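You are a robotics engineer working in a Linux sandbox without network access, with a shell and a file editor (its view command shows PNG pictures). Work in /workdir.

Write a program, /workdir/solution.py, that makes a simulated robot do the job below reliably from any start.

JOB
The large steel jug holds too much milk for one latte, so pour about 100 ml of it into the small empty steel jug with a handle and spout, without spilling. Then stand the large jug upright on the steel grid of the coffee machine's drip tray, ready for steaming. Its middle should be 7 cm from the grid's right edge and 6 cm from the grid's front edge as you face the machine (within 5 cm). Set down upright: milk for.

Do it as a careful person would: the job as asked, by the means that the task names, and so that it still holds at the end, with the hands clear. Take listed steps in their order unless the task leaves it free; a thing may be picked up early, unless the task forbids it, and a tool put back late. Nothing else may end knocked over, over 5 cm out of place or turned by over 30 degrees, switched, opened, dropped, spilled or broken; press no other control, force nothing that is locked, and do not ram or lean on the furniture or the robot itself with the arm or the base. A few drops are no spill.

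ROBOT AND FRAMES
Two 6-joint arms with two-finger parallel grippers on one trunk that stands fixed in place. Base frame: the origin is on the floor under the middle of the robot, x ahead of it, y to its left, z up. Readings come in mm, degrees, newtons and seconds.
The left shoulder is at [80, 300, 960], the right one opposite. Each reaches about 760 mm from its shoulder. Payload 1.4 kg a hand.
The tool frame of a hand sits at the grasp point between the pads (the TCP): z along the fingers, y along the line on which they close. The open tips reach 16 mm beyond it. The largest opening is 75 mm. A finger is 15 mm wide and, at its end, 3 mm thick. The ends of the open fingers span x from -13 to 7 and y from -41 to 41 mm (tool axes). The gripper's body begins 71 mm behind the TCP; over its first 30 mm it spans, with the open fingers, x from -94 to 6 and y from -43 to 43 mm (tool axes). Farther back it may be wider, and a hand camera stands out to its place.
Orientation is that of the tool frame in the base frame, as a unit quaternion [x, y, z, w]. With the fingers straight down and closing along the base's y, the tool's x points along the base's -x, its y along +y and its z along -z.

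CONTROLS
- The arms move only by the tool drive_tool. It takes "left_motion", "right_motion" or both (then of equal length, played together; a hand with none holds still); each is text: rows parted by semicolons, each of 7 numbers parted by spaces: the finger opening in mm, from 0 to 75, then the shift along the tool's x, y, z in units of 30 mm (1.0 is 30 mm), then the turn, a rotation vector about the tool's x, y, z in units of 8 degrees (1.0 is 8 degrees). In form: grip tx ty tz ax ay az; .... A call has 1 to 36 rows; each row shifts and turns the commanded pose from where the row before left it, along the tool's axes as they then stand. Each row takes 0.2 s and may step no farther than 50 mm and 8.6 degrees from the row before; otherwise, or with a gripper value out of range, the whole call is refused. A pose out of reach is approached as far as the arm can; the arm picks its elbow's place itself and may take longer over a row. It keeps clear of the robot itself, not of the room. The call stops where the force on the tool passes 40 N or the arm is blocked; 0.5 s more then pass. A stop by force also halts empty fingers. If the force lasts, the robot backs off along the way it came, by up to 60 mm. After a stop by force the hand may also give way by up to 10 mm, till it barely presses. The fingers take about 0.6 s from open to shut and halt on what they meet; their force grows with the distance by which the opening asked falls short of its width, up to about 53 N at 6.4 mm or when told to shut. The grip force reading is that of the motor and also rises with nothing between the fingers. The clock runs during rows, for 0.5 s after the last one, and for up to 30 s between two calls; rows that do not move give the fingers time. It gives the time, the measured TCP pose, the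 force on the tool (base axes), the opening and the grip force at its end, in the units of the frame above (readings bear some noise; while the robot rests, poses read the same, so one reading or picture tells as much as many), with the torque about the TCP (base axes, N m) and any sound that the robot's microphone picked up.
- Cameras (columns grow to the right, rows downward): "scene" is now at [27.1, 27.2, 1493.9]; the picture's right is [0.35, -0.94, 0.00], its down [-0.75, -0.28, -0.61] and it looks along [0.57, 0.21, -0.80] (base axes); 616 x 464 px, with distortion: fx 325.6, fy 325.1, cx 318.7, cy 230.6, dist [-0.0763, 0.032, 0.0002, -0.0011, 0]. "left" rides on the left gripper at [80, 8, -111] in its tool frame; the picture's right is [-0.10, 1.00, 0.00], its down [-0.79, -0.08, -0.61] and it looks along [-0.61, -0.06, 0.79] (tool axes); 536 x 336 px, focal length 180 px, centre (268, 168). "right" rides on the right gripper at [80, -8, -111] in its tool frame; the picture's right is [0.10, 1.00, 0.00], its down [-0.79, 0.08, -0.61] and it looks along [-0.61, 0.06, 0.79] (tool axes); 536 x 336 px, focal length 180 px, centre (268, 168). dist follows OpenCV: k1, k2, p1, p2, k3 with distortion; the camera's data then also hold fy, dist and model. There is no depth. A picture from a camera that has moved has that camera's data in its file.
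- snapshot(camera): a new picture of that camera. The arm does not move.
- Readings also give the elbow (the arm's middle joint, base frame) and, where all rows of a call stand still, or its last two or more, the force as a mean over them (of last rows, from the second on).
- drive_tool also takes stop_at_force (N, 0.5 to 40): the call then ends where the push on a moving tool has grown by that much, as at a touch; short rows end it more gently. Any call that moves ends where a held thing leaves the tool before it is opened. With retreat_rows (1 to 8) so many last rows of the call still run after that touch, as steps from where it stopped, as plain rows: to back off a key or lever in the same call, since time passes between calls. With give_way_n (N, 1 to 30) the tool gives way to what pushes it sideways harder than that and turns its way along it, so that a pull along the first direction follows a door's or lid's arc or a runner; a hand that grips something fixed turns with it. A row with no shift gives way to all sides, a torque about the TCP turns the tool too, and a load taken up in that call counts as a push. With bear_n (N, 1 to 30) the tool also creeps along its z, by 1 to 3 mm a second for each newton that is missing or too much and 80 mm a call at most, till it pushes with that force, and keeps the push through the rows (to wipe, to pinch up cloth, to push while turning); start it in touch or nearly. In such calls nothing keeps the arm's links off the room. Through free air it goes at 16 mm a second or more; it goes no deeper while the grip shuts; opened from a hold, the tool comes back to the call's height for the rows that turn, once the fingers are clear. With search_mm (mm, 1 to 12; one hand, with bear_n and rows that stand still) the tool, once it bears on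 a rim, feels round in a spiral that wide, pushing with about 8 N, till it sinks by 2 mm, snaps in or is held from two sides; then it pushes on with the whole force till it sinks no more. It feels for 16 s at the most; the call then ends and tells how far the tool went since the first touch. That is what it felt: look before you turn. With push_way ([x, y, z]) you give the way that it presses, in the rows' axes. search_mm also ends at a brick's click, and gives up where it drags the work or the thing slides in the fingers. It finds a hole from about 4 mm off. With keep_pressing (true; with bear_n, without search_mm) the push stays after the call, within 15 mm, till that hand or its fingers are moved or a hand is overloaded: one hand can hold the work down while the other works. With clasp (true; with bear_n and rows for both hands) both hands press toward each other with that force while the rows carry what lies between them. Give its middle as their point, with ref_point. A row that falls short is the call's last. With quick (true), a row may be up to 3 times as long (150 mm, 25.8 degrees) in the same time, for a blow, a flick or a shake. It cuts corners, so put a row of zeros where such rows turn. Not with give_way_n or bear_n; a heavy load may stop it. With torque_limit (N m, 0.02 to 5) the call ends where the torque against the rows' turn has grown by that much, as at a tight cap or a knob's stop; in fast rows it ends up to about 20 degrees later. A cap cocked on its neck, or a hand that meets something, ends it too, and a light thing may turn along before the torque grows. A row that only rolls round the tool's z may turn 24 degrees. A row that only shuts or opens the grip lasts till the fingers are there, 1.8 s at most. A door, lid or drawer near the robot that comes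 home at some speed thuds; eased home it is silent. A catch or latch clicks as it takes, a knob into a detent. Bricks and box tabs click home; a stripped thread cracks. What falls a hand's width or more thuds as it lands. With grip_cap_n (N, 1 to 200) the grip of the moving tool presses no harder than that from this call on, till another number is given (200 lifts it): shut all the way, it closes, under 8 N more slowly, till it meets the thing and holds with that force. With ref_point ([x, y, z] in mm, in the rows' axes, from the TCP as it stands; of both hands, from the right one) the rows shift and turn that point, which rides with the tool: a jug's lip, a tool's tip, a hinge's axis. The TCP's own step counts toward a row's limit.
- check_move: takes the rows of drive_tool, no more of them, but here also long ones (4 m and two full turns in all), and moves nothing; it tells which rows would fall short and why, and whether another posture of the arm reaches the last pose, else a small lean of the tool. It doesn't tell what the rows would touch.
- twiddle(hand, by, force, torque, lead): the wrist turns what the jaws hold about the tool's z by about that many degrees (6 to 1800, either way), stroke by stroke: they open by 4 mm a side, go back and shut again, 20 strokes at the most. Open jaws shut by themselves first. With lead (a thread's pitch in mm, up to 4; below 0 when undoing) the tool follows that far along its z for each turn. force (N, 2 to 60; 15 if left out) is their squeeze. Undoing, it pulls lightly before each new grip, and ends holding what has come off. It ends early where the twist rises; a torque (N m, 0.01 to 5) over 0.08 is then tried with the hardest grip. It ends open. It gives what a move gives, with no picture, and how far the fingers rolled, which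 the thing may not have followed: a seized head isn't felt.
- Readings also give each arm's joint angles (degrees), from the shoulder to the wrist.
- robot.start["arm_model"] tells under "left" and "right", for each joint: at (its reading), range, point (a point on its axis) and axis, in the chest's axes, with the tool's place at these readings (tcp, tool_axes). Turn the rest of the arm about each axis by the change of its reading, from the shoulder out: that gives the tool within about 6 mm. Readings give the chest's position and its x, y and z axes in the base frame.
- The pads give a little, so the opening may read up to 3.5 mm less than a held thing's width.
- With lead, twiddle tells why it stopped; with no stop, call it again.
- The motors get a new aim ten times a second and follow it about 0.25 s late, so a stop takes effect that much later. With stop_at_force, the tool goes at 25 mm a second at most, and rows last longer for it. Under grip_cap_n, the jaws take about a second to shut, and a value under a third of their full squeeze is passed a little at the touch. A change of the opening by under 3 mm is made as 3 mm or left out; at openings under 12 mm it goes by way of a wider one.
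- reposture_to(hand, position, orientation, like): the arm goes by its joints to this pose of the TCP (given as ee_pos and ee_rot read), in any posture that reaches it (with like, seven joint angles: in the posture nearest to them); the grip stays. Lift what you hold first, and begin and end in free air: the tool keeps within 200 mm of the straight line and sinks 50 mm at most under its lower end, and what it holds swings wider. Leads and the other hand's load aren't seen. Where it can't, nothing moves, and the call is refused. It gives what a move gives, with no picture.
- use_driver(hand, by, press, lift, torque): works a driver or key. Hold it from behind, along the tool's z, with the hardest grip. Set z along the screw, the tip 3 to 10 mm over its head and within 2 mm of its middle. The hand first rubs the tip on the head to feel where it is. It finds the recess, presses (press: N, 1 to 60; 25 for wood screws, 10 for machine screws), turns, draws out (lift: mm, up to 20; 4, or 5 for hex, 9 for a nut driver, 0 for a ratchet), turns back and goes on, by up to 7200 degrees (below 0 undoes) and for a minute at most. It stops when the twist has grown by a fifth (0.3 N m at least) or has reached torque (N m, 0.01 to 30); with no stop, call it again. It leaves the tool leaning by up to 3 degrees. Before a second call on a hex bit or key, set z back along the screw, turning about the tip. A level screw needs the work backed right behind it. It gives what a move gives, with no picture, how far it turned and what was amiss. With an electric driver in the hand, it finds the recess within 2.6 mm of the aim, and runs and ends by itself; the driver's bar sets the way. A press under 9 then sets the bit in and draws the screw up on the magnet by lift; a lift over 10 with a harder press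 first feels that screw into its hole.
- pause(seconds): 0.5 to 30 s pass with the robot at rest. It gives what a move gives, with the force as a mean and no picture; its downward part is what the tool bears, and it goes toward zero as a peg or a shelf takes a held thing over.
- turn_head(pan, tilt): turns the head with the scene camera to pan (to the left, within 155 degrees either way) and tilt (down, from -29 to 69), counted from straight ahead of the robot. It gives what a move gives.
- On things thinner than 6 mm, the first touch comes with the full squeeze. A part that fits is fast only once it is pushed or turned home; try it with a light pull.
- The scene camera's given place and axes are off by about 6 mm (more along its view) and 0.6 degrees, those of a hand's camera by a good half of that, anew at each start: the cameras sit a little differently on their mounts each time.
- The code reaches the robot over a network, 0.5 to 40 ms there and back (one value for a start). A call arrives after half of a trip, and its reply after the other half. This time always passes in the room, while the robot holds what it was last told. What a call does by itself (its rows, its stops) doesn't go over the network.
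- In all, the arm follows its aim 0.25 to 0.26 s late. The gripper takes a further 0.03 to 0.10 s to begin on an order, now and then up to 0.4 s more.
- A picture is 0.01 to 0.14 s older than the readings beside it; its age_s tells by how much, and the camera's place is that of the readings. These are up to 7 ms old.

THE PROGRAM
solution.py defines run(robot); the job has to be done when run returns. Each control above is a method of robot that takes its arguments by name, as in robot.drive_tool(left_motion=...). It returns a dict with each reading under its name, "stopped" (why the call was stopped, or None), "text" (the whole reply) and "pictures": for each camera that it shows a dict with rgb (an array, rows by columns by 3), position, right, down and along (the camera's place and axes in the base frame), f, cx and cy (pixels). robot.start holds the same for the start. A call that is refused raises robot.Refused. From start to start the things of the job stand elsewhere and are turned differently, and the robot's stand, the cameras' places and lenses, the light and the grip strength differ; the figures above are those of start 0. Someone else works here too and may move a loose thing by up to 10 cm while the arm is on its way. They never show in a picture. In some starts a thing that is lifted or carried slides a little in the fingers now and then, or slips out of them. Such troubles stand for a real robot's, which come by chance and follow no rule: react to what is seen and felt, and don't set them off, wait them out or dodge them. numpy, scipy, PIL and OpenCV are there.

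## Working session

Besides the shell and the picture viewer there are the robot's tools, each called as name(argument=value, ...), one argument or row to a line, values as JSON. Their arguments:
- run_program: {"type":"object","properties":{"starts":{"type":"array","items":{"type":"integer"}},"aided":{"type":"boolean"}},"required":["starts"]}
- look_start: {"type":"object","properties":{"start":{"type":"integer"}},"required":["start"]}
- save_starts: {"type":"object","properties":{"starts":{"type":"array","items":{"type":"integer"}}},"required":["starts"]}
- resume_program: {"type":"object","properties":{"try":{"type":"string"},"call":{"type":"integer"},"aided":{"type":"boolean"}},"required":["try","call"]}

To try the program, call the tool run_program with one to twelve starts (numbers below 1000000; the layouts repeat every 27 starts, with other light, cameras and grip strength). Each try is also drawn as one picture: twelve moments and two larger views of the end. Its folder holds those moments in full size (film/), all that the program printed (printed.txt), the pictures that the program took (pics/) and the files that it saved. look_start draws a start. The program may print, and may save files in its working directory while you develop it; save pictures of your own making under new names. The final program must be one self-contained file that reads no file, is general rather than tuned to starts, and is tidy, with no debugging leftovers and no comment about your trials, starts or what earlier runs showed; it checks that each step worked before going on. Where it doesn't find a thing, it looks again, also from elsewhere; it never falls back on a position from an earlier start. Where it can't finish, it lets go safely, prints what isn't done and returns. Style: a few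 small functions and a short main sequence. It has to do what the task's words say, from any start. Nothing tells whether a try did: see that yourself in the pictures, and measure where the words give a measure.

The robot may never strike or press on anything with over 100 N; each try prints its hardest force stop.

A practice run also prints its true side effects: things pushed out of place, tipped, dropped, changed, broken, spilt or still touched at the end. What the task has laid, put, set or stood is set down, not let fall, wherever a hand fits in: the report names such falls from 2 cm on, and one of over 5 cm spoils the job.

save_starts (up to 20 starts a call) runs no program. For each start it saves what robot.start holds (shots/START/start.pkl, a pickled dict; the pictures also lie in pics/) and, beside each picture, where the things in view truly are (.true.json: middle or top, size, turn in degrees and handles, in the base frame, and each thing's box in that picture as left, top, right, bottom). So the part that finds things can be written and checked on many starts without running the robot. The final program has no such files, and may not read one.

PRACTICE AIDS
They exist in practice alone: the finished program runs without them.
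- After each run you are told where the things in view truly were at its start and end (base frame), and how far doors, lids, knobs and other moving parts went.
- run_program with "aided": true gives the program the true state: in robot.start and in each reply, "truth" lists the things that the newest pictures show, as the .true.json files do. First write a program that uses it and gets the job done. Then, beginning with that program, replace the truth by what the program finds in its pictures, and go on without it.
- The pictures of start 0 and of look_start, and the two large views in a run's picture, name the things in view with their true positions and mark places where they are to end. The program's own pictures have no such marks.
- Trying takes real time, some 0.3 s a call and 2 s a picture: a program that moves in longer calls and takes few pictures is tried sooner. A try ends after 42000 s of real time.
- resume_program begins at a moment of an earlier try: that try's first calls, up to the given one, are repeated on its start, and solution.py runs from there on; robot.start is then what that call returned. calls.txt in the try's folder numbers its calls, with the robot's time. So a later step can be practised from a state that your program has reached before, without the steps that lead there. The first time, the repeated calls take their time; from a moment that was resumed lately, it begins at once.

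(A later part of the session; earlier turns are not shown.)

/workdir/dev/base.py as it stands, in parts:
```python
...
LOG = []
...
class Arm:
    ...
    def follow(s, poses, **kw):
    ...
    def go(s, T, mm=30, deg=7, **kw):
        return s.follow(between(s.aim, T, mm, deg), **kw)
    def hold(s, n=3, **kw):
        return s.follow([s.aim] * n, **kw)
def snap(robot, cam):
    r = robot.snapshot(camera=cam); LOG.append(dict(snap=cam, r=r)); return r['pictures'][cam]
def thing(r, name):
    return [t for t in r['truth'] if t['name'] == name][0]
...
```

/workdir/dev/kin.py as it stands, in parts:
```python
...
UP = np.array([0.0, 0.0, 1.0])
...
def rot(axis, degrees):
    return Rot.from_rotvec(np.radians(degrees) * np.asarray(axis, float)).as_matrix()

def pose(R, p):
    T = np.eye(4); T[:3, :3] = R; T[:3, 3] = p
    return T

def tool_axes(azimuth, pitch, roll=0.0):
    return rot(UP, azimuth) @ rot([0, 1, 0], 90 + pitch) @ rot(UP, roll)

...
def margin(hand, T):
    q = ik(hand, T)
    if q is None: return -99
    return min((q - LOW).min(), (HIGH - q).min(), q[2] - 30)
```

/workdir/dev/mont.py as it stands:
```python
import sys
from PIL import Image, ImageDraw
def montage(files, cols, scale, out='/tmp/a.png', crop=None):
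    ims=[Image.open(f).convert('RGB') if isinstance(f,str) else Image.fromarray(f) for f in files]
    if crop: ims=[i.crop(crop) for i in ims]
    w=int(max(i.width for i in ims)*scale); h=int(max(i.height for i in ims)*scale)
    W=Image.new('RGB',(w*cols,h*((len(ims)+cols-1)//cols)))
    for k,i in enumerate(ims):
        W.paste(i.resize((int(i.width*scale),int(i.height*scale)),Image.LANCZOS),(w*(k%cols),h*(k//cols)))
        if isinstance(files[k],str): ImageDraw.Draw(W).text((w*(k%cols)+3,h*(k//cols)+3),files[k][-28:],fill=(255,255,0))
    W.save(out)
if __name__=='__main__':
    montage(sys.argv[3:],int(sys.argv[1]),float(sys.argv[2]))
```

View /tmp/a.png

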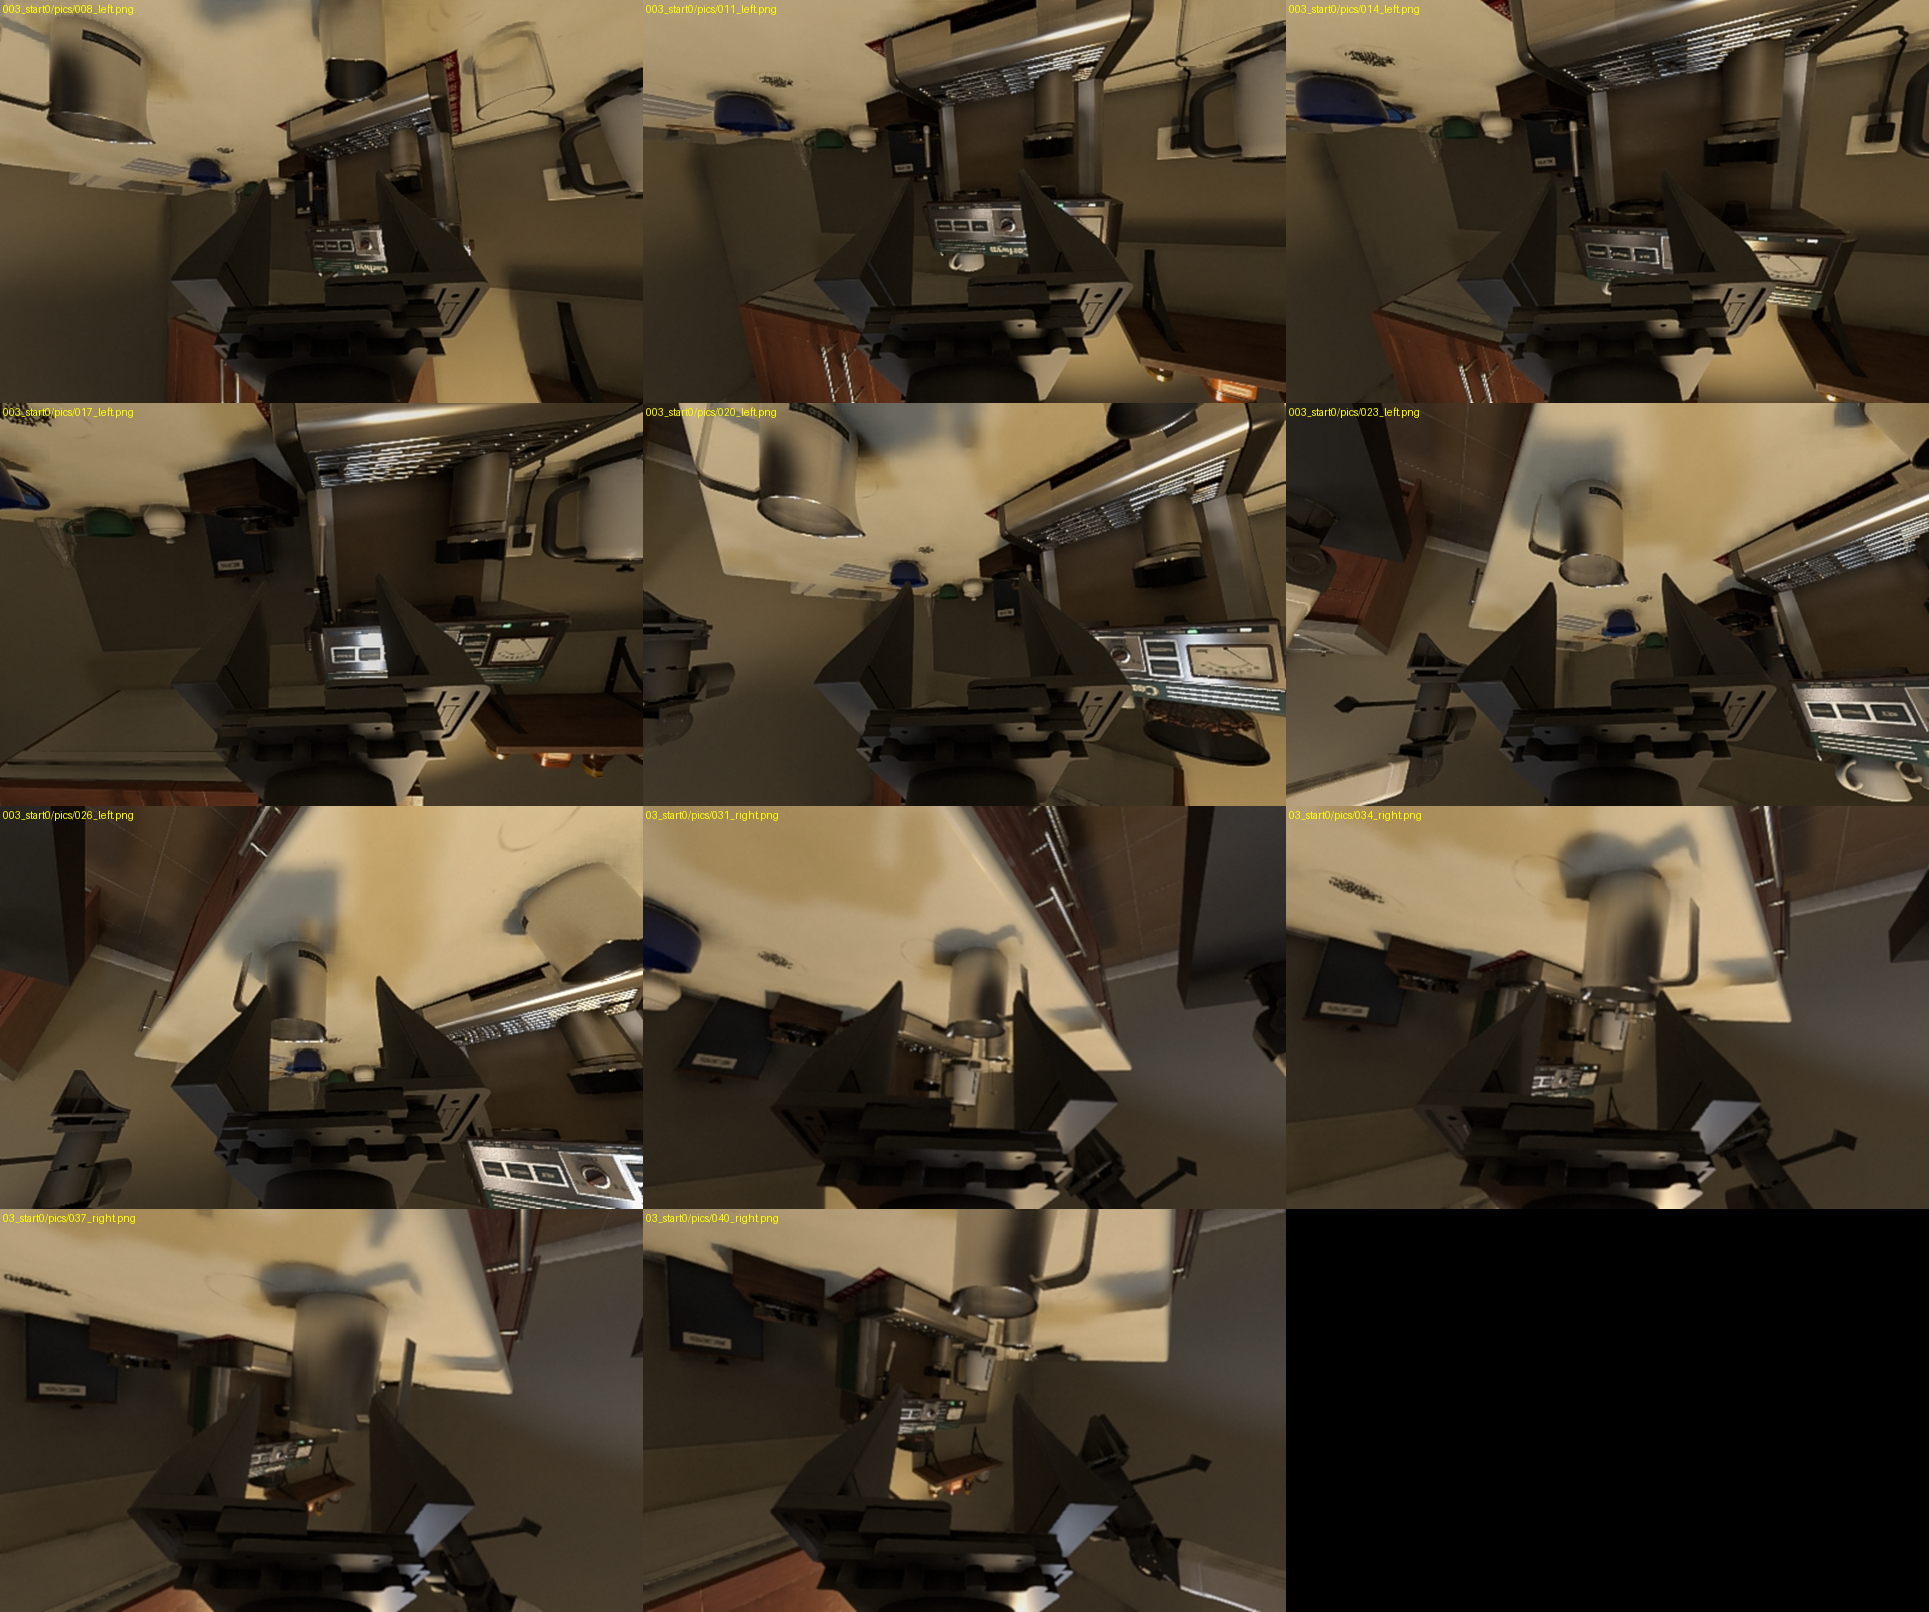

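View /workdir/runs/003_start0/film.png

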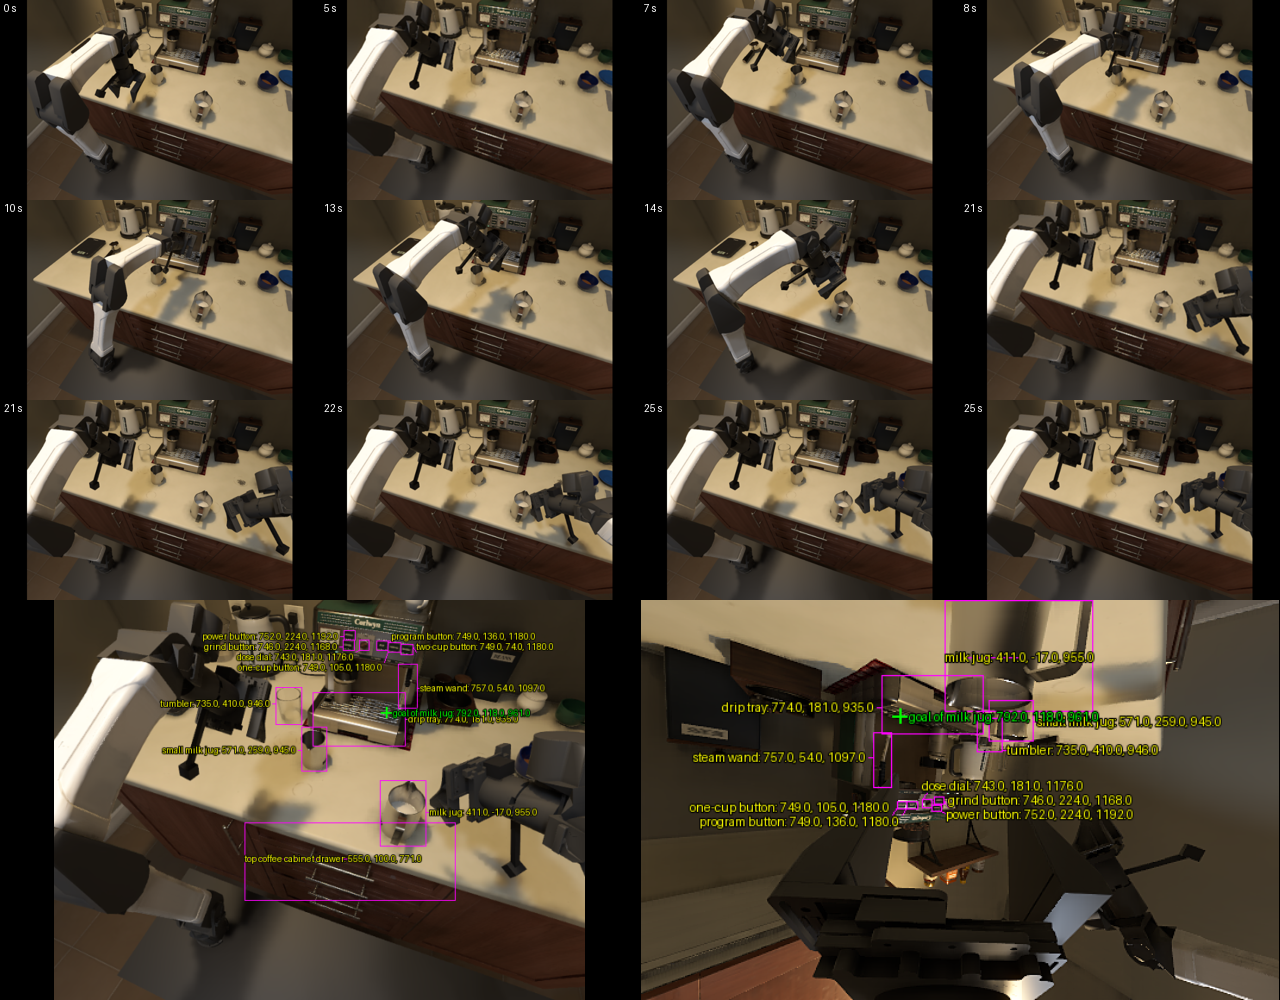

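```bash
cd /workdir; python3 -c "
from PIL import Image
W=Image.new('RGB',(1800,1300))
for i,(f,b) in enumerate([('008_left',(0,0,150,140)),('020_left',(40,0,190,140)),('023_left',(180,40,330,180)),('034_right',(220,35,370,175)),('037_right',(225,55,375,195)),('008_left',(220,0,370,140))]):
    W.paste(Image.open(f'runs/003_start0/pics/{f}.png').crop(b).point(lambda v:255*(v/255)**.75).resize((600,560),Image.BICUBIC),(600*(i%3),560*(i//3)))
W.crop((0,0,1800,1120)).save('/tmp/a.png')"; python3 -c "
import pickle
L=pickle.load(open('/workdir/runs/003_start0/log.pkl','rb'))
seen={}
for e in L:
    for t in e['r'].get('truth',[]): seen[t['name']]=t
for t in seen.values(): print(t)
print([e for e in L if 'snap' in e][1]['r'].keys())
"
```

```text
{'name': 'milk jug', 'centre': [411.0, -17.0, 955.0], 'size': [133.0, 88.0, 110.0], 'yaw': -180.0, 'tilt': 0, 'foot_top_z': [900.0, 1010.0], 'handles': [[347.0, -17.0, 966.0]]}
{'name': 'small milk jug', 'centre': [571.0, 259.0, 945.0], 'size': [110.0, 72.0, 90.0], 'yaw': 8.0, 'tilt': 0, 'foot_top_z': [900.0, 990.0], 'handles': [[622.0, 267.0, 954.0]]}
{'name': 'brewing spot', 'top': [792.0, 122.0, 961.0], 'size': [104.0, 104.0], 'yaw': -90.0}
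{'name': 'grind button', 'centre': [746.0, 224.0, 1168.0], 'moves': 'slides', 'axis': [0.97, 0.0, -0.26], 'now': -0.0, 'shut_open': [0.0, 2.0]}
{'name': 'power button', 'centre': [752.0, 224.0, 1192.0], 'moves': 'slides', 'axis': [0.97, 0.0, -0.26], 'now': -0.0, 'shut_open': [0.0, 2.0]}
{'name': 'dose dial', 'centre': [743.0, 181.0, 1176.0], 'handles': [[739.0, 181.0, 1177.0]], 'moves': 'turns', 'axis': [0.97, 0.0, -0.26], 'pivot': [749.0, 181.0, 1175.0], 'now': 60.0, 'shut_open': [0.0, 60.0]}
{'name': 'tumbler', 'centre': [735.0, 410.0, 946.0], 'size': [80.0, 78.0, 92.0], 'yaw': -90.0, 'tilt': 0, 'foot_top_z': [900.0, 992.0]}
{'name': 'program button', 'centre': [749.0, 136.0, 1180.0], 'moves': 'slides', 'axis': [0.97, 0.0, -0.26], 'now': -0.0, 'shut_open': [0.0, 2.0]}
{'name': 'one-cup button', 'centre': [749.0, 105.0, 1180.0], 'moves': 'slides', 'axis': [0.97, 0.0, -0.26], 'now': -0.0, 'shut_open': [0.0, 2.0]}
{'name': 'drip tray', 'centre': [774.0, 181.0, 935.0], 'size': [268.0, 150.0, 52.0], 'yaw': -90.0, 'tilt': 0, 'foot_top_z': [909.0, 961.0]}
{'name': 'two-cup button', 'centre': [749.0, 74.0, 1180.0], 'moves': 'slides', 'axis': [0.97, 0.0, -0.26], 'now': -0.0, 'shut_open': [0.0, 2.0]}
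{'name': 'steam wand', 'centre': [757.0, 54.0, 1097.0], 'handles': [[758.0, 54.0, 1098.0]], 'moves': 'turns', 'axis': [0.0, 1.0, 0.0], 'pivot': [767.0, 57.0, 1144.0], 'now': -0.0, 'shut_open': [0.0, 45.0]}
{'name': 'dosing cup', 'centre': [807.0, 251.0, 1001.0], 'size': [59.0, 58.0, 80.0], 'yaw': -90.0, 'tilt': 0, 'foot_top_z': [961.0, 1041.0]}
{'name': 'drip grid', 'centre': [790.0, 181.0, 959.0], 'size': [268.0, 118.0, 5.0], 'yaw': -90.0, 'tilt': 0, 'foot_top_z': [956.0, 962.0]}
{'name': 'top coffee cabinet drawer', 'centre': [555.0, 100.0, 771.0], 'handles': [[310.0, 100.0, 789.0]], 'moves': 'slides', 'axis': [-1.0, 0.0, 0.0], 'now': 0.0, 'shut_open': [0.0, 475.0]}
{'name': 'steam dial', 'centre': [818.0, 24.0, 1185.0], 'handles': [[818.0, 18.0, 1185.0]], 'moves': 'turns', 'axis': [0.0, -1.0, 0.0], 'pivot': [818.0, 30.0, 1185.0], 'now': 0.0, 'shut_open': [0.0, 60.0]}
{'name': 'grind size dial', 'centre': [860.0, 338.0, 1190.0], 'handles': [[860.0, 344.0, 1190.0]], 'moves': 'turns', 'axis': [0.0, -1.0, 0.0], 'pivot': [860.0, 332.0, 1190.0], 'now': -60.0, 'shut_open': [0.0, 60.0]}
{'name': 'espresso cup', 'centre': [835.0, 75.0, 1263.0], 'size': [84.0, 60.0, 56.0], 'yaw': -150.0, 'tilt': 0, 'foot_top_z': [1235.0, 1291.0], 'handles': [[802.0, 56.0, 1272.0]]}
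{'name': 'espresso machine', 'centre': [871.0, 181.0, 1080.0], 'size': [318.0, 343.0, 358.0], 'yaw': -90.0, 'tilt': 0, 'foot_top_z': [901.0, 1259.0]}
{'name': 'woven mat', 'centre': [876.0, 178.0, 901.0], 'size': [363.0, 345.0, 2.0], 'yaw': -90.0, 'tilt': 0, 'foot_top_z': [900.0, 902.0]}
{'name': 'second coffee cabinet drawer', 'centre': [555.0, 100.0, 629.0], 'handles': [[310.0, 100.0, 647.0]], 'moves': 'slides', 'axis': [-1.0, 0.0, 0.0], 'now': 0.0, 'shut_open': [0.0, 475.0]}
dict_keys(['stopped', 'text', 'taken', 'truth', 'pictures'])
```

View /tmp/a.png

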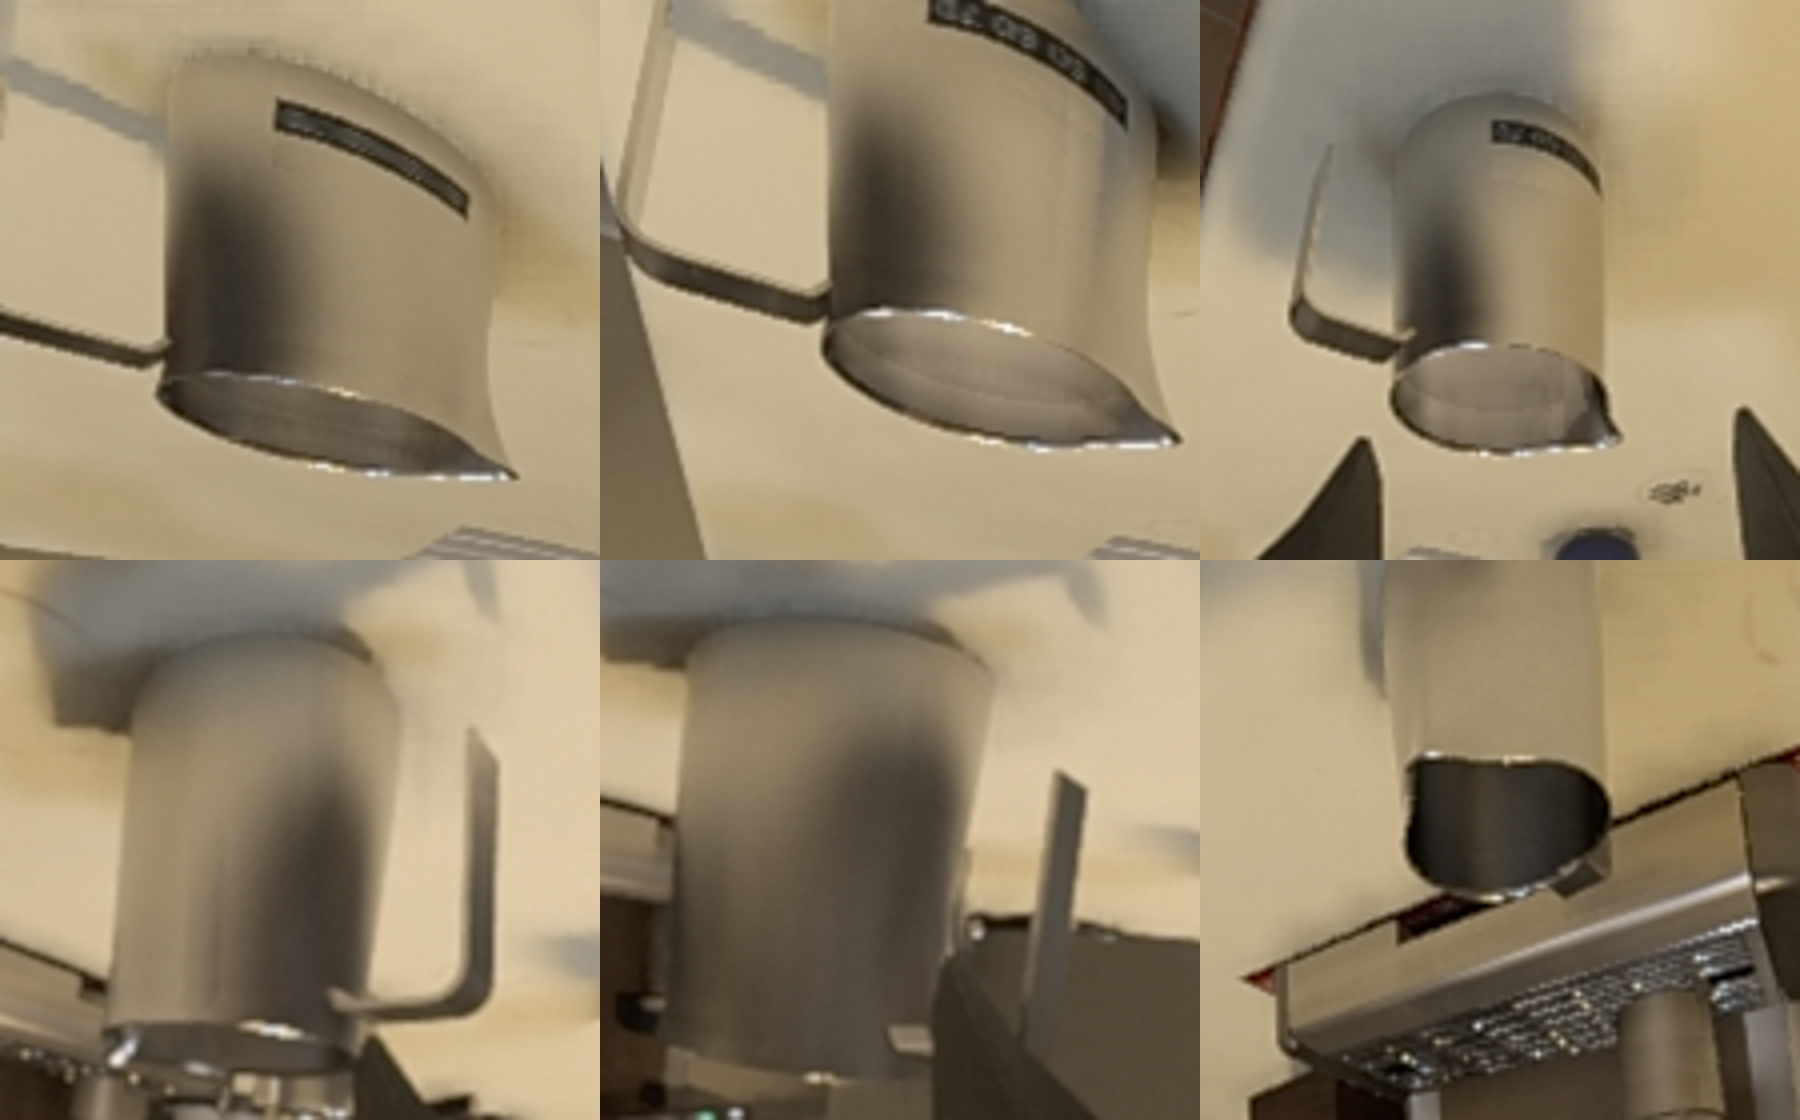

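```bash
cd /workdir/dev && cat > e2.py <<'EOF'
def shift(x=0,y=0,z=0): return pose(np.eye(3),[x,y,z])
def jug_pose(t, off=13):
    Rz = rot(UP, t['yaw']); return pose(Rz, np.array([*t['centre'][:2], 900.0]) - off * Rz[:, 0])
def tell(robot, cams=('scene',)):
    for c in cams:
        snap(robot, c)
        if c == 'scene':
            for t in LOG[-1]['r']['truth']:
                if 'jug' in t['name']: print('   ', t)
def main(robot):
    L, R = Arm(robot, 'left'), Arm(robot, 'right')
    J = jug_pose(thing(robot.start, 'milk jug')); S = jug_pose(thing(robot.start, 'small milk jug'), 11)
    L.go(pose(tool_axes(0, 50), [330, 330, 1130]))
    G = pose(tool_axes(-90, 25), [77, -8, 72])
    for v in [pose(tool_axes(-90, 50), [20, 60, 170]), pose(tool_axes(-90, 45), [60, 60, 140]), pose(tool_axes(-120, 50), [70, 70, 150])]:
        print(margin('left', J @ v))
        L.go(J @ v); tell(robot, ('left',))
    L.grip = 32
    L.go(J @ shift(y=60, z=30) @ G); tell(robot, ('left',))
    L.go(J @ shift(y=40) @ G); tell(robot, ('left',))
    L.go(J @ G, mm=10); tell(robot, ('left', 'scene'))
    L.grip = 0; L.hold(5); tell(robot, ('left', 'scene'))
    L.go(shift(z=30) @ L.aim, mm=8); tell(robot, ('left', 'scene'))
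    L.go(shift(z=90) @ L.aim, mm=10); tell(robot, ('left', 'scene'))
    L.hold(10); tell(robot)
    def pour(theta):
        Rj = rot(UP, 80) @ rot([0, 1, 0], -theta)
        lip = S[:3, 3] + rot(UP, 80) @ [10, 0, 0] + [0, 0, 90 + 22 + 110 * np.cos(np.radians(theta))**2]
        return pose(Rj, lip - Rj @ [-53, 0, 110]) @ G
    L.go(pour(0), mm=15, deg=3); tell(robot, ('left', 'scene'))
    last = 0
    for th in (25, 35, 42, 48, 54):
        print('theta', th, margin('left', pour(th)))
        L.follow([pour(a) for a in np.linspace(last, th, 10)[1:]]); last = th
        tell(robot, ('left', 'scene'))
        L.hold(10); tell(robot)
    L.follow([pour(a) for a in np.linspace(last, 0, 16)[1:]]); tell(robot, ('left', 'scene'))
    L.go(shift(z=120) @ J @ G, mm=15, deg=3); tell(robot)
    L.go(shift(z=0) @ J @ G, mm=8, deg=3); tell(robot)
    L.grip = 32; L.hold(4)
    L.go(J @ shift(y=50) @ G); tell(robot, ('left', 'scene'))
EOF
cat kin.py base.py e2.py > ../solution.py
```

```text
(no output)
```

run_program(
  starts=[14],
  aided=true,
)

```text
start 14: the program ran to its end; ended at 61 s after 64 calls; force stops 0; side effects: spilled 11 ml or g; something was spilt; picture: runs/004_start14/film.png
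truly, at the start (base frame, mm): milk jug middle [413.0, 138.0, 955.0], turned 58.0 degrees; small milk jug middle [609.0, 195.0, 945.0], turned -170.0 degrees; brewing spot top [792.0, 122.0, 961.0], turned -90.0 degrees; top coffee cabinet drawer middle [555.0, 100.0, 771.0], slid to 0.0 (shut 0.0, open 475.0)
truly, at the end (base frame, mm): milk jug middle [410.0, 138.0, 955.0], turned 20.0 degrees; small milk jug middle [641.0, 222.0, 945.0], turned -168.0 degrees; brewing spot top [793.0, 122.0, 961.0], turned -90.0 degrees; top coffee cabinet drawer middle [555.0, 100.0, 771.0], slid to 0.0 (shut 0.0, open 475.0); drip tray middle [775.0, 181.0, 935.0], turned -90.0 degrees; grind button middle [746.0, 224.0, 1168.0], slid to -0.0 (shut 0.0, open 2.0); drip grid middle [792.0, 181.0, 959.0], turned -90.0 degrees; dose dial middle [743.0, 181.0, 1176.0], turned to 60.0 degrees (shut 0.0, open 60.0); tumbler middle [735.0, 410.0, 946.0], turned -90.0 degrees; steam wand middle [758.0, 53.0, 1097.0], turned to -0.0 degrees (shut 0.0, open 45.0); program button middle [749.0, 136.0, 1180.0], slid to -0.0 (shut 0.0, open 2.0); power button middle [752.0, 224.0, 1192.0], slid to -0.0 (shut 0.0, open 2.0); dosing cup middle [808.0, 251.0, 1001.0], turned -90.0 degrees; second coffee cabinet drawer middle [555.0, 100.0, 629.0], slid to 0.0 (shut 0.0, open 475.0); one-cup button middle [749.0, 105.0, 1180.0], slid to -0.0 (shut 0.0, open 2.0); two-cup button middle [749.0, 74.0, 1180.0], slid to -0.0 (shut 0.0, open 2.0)
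truly, parts that move: top coffee cabinet drawer slides from 0 (shut) to 475 (open) mm: 0 at the start, 0 to 0 on the way, 0 at the end; grind button slides from 0 (shut) to 2 (open) mm: -0 at the start, -0 to -0 on the way, -0 at the end; power button slides from 0 (shut) to 2 (open) mm: -0 at the start, -0 to -0 on the way, -0 at the end; dose dial turns from 0 (shut) to 60 (open) degrees: 60 at the start, 60 to 60 on the way, 60 at the end; program button slides from 0 (shut) to 2 (open) mm: -0 at the start, -0 to -0 on the way, -0 at the end; one-cup button slides from 0 (shut) to 2 (open) mm: -0 at the start, -0 to -0 on the way, -0 at the end; two-cup button slides from 0 (shut) to 2 (open) mm: -0 at the start, -0 to -0 on the way, -0 at the end; steam wand turns from 0 (shut) to 45 (open) degrees: -0 at the start, -0 to -0 on the way, -0 at the end
 47.4 aim [ 648.  311. 1133.] off [ -1.7   0.  -44.9] [-0.5  7.3 -0.6] F [4.9, -0.9, -2.4] open 2.6 52.4 None []
    {'name': 'milk jug', 'centre': [634.0, 293.0, 1032.0], 'size': [133.0, 88.0, 110.0], 'yaw': 77.0, 'tilt': 67, 'foot_top_z': [937.0, 1127.0], 'handles': [[649.0, 321.0, 1088.0]]}
    {'name': 'small milk jug', 'centre': [658.0, 221.0, 945.0], 'size': [110.0, 72.0, 90.0], 'yaw': 147.0, 'tilt': 0, 'foot_top_z': [900.0, 990.0], 'handles': [[614.0, 249.0, 954.0]]}
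left t 51.0 aim [ 652.  333. 1084.] off [ -6.7   2.1 -14.5] [1.1 3.6 0.4] F [4.8, 0.7, 1.5] open 2.6 51.9 None []
    {'name': 'milk jug', 'centre': [635.0, 273.0, 1050.0], 'size': [133.0, 88.0, 110.0], 'yaw': 82.0, 'tilt': 42, 'foot_top_z': [975.0, 1125.0], 'handles': [[651.0, 335.0, 1063.0]]}
    {'name': 'small milk jug', 'centre': [658.0, 220.0, 945.0], 'size': [110.0, 72.0, 90.0], 'yaw': 147.0, 'tilt': 0, 'foot_top_z': [900.0, 990.0], 'handles': [[614.0, 249.0, 954.0]]}
left t 55.0 aim [ 454.  188. 1092.] off [ -3.6   4.7 -18.7] [1.7 3.6 0.3] F [5.8, 0.8, -0.6] open 2.6 52.0 None []
    {'name': 'milk jug', 'centre': [417.0, 136.0, 1055.0], 'size': [133.0, 88.0, 110.0], 'yaw': 61.0, 'tilt': 42, 'foot_top_z': [980.0, 1130.0], 'handles': [[455.0, 188.0, 1067.0]]}
    {'name': 'small milk jug', 'centre': [641.0, 222.0, 945.0], 'size': [110.0, 72.0, 90.0], 'yaw': -168.0, 'tilt': 0, 'foot_top_z': [900.0, 990.0], 'handles': [[590.0, 211.0, 954.0]]}
left t 58.6 aim [454. 188. 972.] off [3.2 1.2 9.8] [ 0.1 -1.6  0.2] F [-0.9, 0.7, 4.0] open 2.6 52.3 None []
    {'name': 'milk jug', 'centre': [421.0, 133.0, 968.0], 'size': [133.0, 88.0, 110.0], 'yaw': 56.0, 'tilt': 37, 'foot_top_z': [894.0, 1041.0], 'handles': [[461.0, 183.0, 979.0]]}
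    {'name': 'small milk jug', 'centre': [641.0, 222.0, 945.0], 'size': [110.0, 72.0, 90.0], 'yaw': -168.0, 'tilt': 0, 'foot_top_z': [900.0, 990.0], 'handles': [[590.0, 211.0, 954.0]]}
left t 60.1 aim [454. 188. 972.] off [1.6 2.3 3.3] [ 0.4 -0.9  0.3] F [-1.0, 0.2, 1.4] open 32.6 0.0 None []
left t 61.1 aim [411. 215. 972.] off [ 4.1 -1.7  2.8] [-0.  -0.7  0.2] F [4.5, -1.5, 0.8] open 32.6 0.1 None []
    {'name': 'milk jug', 'centre': [410.0, 138.0, 955.0], 'size': [133.0, 88.0, 110.0], 'yaw': 20.0, 'tilt': 0, 'foot_top_z': [900.0, 1010.0], 'handles': [[470.0, 160.0, 966.0]]}
    {'name': 'small milk jug', 'centre': [641.0, 222.0, 945.0], 'size': [110.0, 72.0, 90.0], 'yaw': -168.0, 'tilt': 0, 'foot_top_z': [900.0, 990.0], 'handles': [[590.0, 211.0, 954.0]]}
```

```bash
cd /workdir; cut -c1-170 runs/004_start14/printed.txt | grep -v "small milk" | head -50; python3 dev/mont.py 4 0.9 $(ls runs/004_start14/pics/*left.png | grep -v 000_)
```

```text
left t 1.7 aim [ 330.  330. 1130.] off [-0.3  0.5  0.9] [0.1 0.4 0.1] F [3.5, 0.5, 4.5] open 75.1 0.1 None []
36.29923389024128
left t 3.5 aim [ 366.  176. 1070.] off [-0.2  2.2  3.3] [-0.2 -0.1  0.5] F [1.1, 1.5, 2.7] open 75.1 0.0 None []
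48.48090244887128
left t 4.4 aim [ 387.  210. 1040.] off [ 1.2 -0.1 -0.4] [0.4 0.3 0.3] F [2.0, -1.7, 1.7] open 75.1 0.0 None []
23.31409781433814
left t 6.0 aim [ 384.  223. 1050.] off [-1.2 -0.5 -1. ] [ 0.3 -0.2 -0. ] F [-1.2, -1.0, -0.7] open 75.1 0.1 None []
left t 7.8 aim [ 403.  220. 1002.] off [1.4 1.1 0.6] [-0.2  0.1 -0.2] F [3.7, 0.2, 2.6] open 32.2 0.1 None []
left t 8.7 aim [420. 209. 972.] off [-0.6  1.   3.8] [-0.2 -0.4 -0.4] F [-2.1, 1.9, 1.2] open 32.2 0.1 None []
left t 10.3 aim [454. 188. 972.] off [-3.9  3.7 -6.9] [ 0.2  1.1 -0. ] F [-6.2, 2.6, -1.8] open 32.2 0.0 None []
    {'name': 'milk jug', 'centre': [419.0, 137.0, 955.0], 'size': [133.0, 88.0, 110.0], 'yaw': 49.0, 'tilt': 0, 'foot_top_z': [900.0, 1010.0], 'handles': [[461.0, 185.0, 
left t 12.1 aim [454. 188. 972.] off [-3.3 -0.5 -2.9] [-1.   1.  -0.2] F [-3.9, 2.2, -0.2] open 3.0 51.3 None []
    {'name': 'milk jug', 'centre': [424.0, 124.0, 956.0], 'size': [133.0, 88.0, 110.0], 'yaw': 57.0, 'tilt': 1, 'foot_top_z': [899.0, 1013.0], 'handles': [[459.0, 177.0, 
left t 13.5 aim [ 454.  188. 1002.] off [-10.2   2.6 -26.9] [ 1.   4.6 -0. ] F [-0.1, 0.4, -6.2] open 2.6 52.1 None []
    {'name': 'milk jug', 'centre': [420.0, 127.0, 959.0], 'size': [133.0, 88.0, 110.0], 'yaw': 60.0, 'tilt': 5, 'foot_top_z': [898.0, 1019.0], 'handles': [[453.0, 182.0, 
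left t 15.9 aim [ 454.  188. 1092.] off [-10.9   7.  -39.9] [2.8 7.  0.7] F [-1.7, -0.8, -9.9] open 2.6 52.2 None []
    {'name': 'milk jug', 'centre': [419.0, 133.0, 1033.0], 'size': [133.0, 88.0, 110.0], 'yaw': 60.0, 'tilt': 8, 'foot_top_z': [970.0, 1097.0], 'handles': [[452.0, 187.0,
left t 18.5 aim [ 454.  188. 1092.] off [-10.9   6.8 -40. ] [2.8 7.  0.6] F [-1.2, 0.7, -6.8] open 2.6 52.2 None []
    {'name': 'milk jug', 'centre': [419.0, 133.0, 1033.0], 'size': [133.0, 88.0, 110.0], 'yaw': 60.0, 'tilt': 8, 'foot_top_z': [970.0, 1097.0], 'handles': [[452.0, 187.0,
left t 22.5 aim [ 652.  333. 1084.] off [-23.5  -3.9 -33.9] [ 0.3  8.2 -1.7] F [-11.3, -0.3, -5.0] open 2.6 52.1 None []
    {'name': 'milk jug', 'centre': [610.0, 267.0, 1035.0], 'size': [133.0, 88.0, 110.0], 'yaw': 77.0, 'tilt': 47, 'foot_top_z': [965.0, 1104.0], 'handles': [[632.0, 327.0
theta 25 33.78842572101789
left t 24.9 aim [ 653.  337. 1123.] off [ -8.2   2.4 -53.6] [ 0.2  9.1 -0. ] F [-4.3, -0.1, -6.4] open 2.6 51.9 None []
    {'name': 'milk jug', 'centre': [631.0, 294.0, 1027.0], 'size': [133.0, 88.0, 110.0], 'yaw': 80.0, 'tilt': 53, 'foot_top_z': [934.0, 1119.0], 'handles': [[648.0, 345.0
left t 27.5 aim [ 653.  337. 1123.] off [ -8.2   2.2 -53.3] [ 0.1  9.1 -0.1] F [1.9, 0.3, -4.9] open 2.6 51.7 None []
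    {'name': 'milk jug', 'centre': [631.0, 294.0, 1027.0], 'size': [133.0, 88.0, 110.0], 'yaw': 80.0, 'tilt': 53, 'foot_top_z': [934.0, 1119.0], 'handles': [[648.0, 345.0
theta 35 37.62556128375219
left t 29.9 aim [ 652.  332. 1129.] off [ -7.5   0.8 -55.4] [-0.1  9.5 -0.3] F [3.6, 0.1, -3.8] open 2.6 51.5 None []
    {'name': 'milk jug', 'centre': [631.0, 296.0, 1024.0], 'size': [133.0, 88.0, 110.0], 'yaw': 78.0, 'tilt': 58, 'foot_top_z': [929.0, 1120.0], 'handles': [[648.0, 340.0
left t 32.5 aim [ 652.  332. 1129.] off [ -7.5   0.8 -55.4] [-0.1  9.5 -0.3] F [4.5, 0.5, -3.8] open 2.6 51.6 None []
    {'name': 'milk jug', 'centre': [631.0, 296.0, 1025.0], 'size': [133.0, 88.0, 110.0], 'yaw': 78.0, 'tilt': 58, 'foot_top_z': [929.0, 1120.0], 'handles': [[648.0, 340.0
theta 42 41.208413686979114
left t 34.8 aim [ 651.  326. 1131.] off [ -4.4   0.2 -51.4] [-0.4  8.6 -0.4] F [7.5, 0.2, -1.1] open 2.6 51.8 None []
    {'name': 'milk jug', 'centre': [633.0, 296.0, 1028.0], 'size': [133.0, 88.0, 110.0], 'yaw': 78.0, 'tilt': 60, 'foot_top_z': [931.0, 1124.0], 'handles': [[650.0, 334.0
left t 37.4 aim [ 651.  326. 1131.] off [ -4.4   0.3 -51.6] [-0.4  8.6 -0.4] F [6.9, 0.1, -0.6] open 2.6 51.9 None []
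    {'name': 'milk jug', 'centre': [633.0, 296.0, 1028.0], 'size': [133.0, 88.0, 110.0], 'yaw': 78.0, 'tilt': 60, 'foot_top_z': [931.0, 1124.0], 'handles': [[650.0, 334.0
theta 48 44.53886181011828
left t 39.8 aim [ 649.  319. 1132.] off [ -3.1  -0.5 -48.7] [-0.6  8.1 -0.4] F [6.7, -0.1, -2.1] open 2.6 51.7 None []
    {'name': 'milk jug', 'centre': [634.0, 294.0, 1029.0], 'size': [133.0, 88.0, 110.0], 'yaw': 77.0, 'tilt': 63, 'foot_top_z': [933.0, 1125.0], 'handles': [[650.0, 328.0
left t 42.4 aim [ 649.  319. 1132.] off [ -3.1  -0.5 -48.8] [-0.6  8.1 -0.4] F [6.3, -0.8, -1.3] open 2.6 51.9 None []
    {'name': 'milk jug', 'centre': [634.0, 294.0, 1029.0], 'size': [133.0, 88.0, 110.0], 'yaw': 77.0, 'tilt': 63, 'foot_top_z': [933.0, 1125.0], 'handles': [[650.0, 328.0
theta 54 47.898686383166236
left t 44.8 aim [ 648.  311. 1133.] off [ -1.7   0.  -45.1] [-0.6  7.4 -0.6] F [0.9, 1.1, -4.0] open 2.6 52.4 None []
    {'name': 'milk jug', 'centre': [634.0, 293.0, 1032.0], 'size': [133.0, 88.0, 110.0], 'yaw': 77.0, 'tilt': 67, 'foot_top_z': [937.0, 1126.0], 'handles': [[649.0, 321.0
left t 47.4 aim [ 648.  311. 1133.] off [ -1.7   0.  -44.9] [-0.5  7.3 -0.6] F [4.9, -0.9, -2.4] open 2.6 52.4 None []
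    {'name': 'milk jug', 'centre': [634.0, 293.0, 1032.0], 'size': [133.0, 88.0, 110.0], 'yaw': 77.0, 'tilt': 67, 'foot_top_z': [937.0, 1127.0], 'handles': [[649.0, 321.0
left t 51.0 aim [ 652.  333. 1084.] off [ -6.7   2.1 -14.5] [1.1 3.6 0.4] F [4.8, 0.7, 1.5] open 2.6 51.9 None []
    {'name': 'milk jug', 'centre': [635.0, 273.0, 1050.0], 'size': [133.0, 88.0, 110.0], 'yaw': 82.0, 'tilt': 42, 'foot_top_z': [975.0, 1125.0], 'handles': [[651.0, 335.0
left t 55.0 aim [ 454.  188. 1092.] off [ -3.6   4.7 -18.7] [1.7 3.6 0.3] F [5.8, 0.8, -0.6] open 2.6 52.0 None []
    {'name': 'milk jug', 'centre': [417.0, 136.0, 1055.0], 'size': [133.0, 88.0, 110.0], 'yaw': 61.0, 'tilt': 42, 'foot_top_z': [980.0, 1130.0], 'handles': [[455.0, 188.0
```

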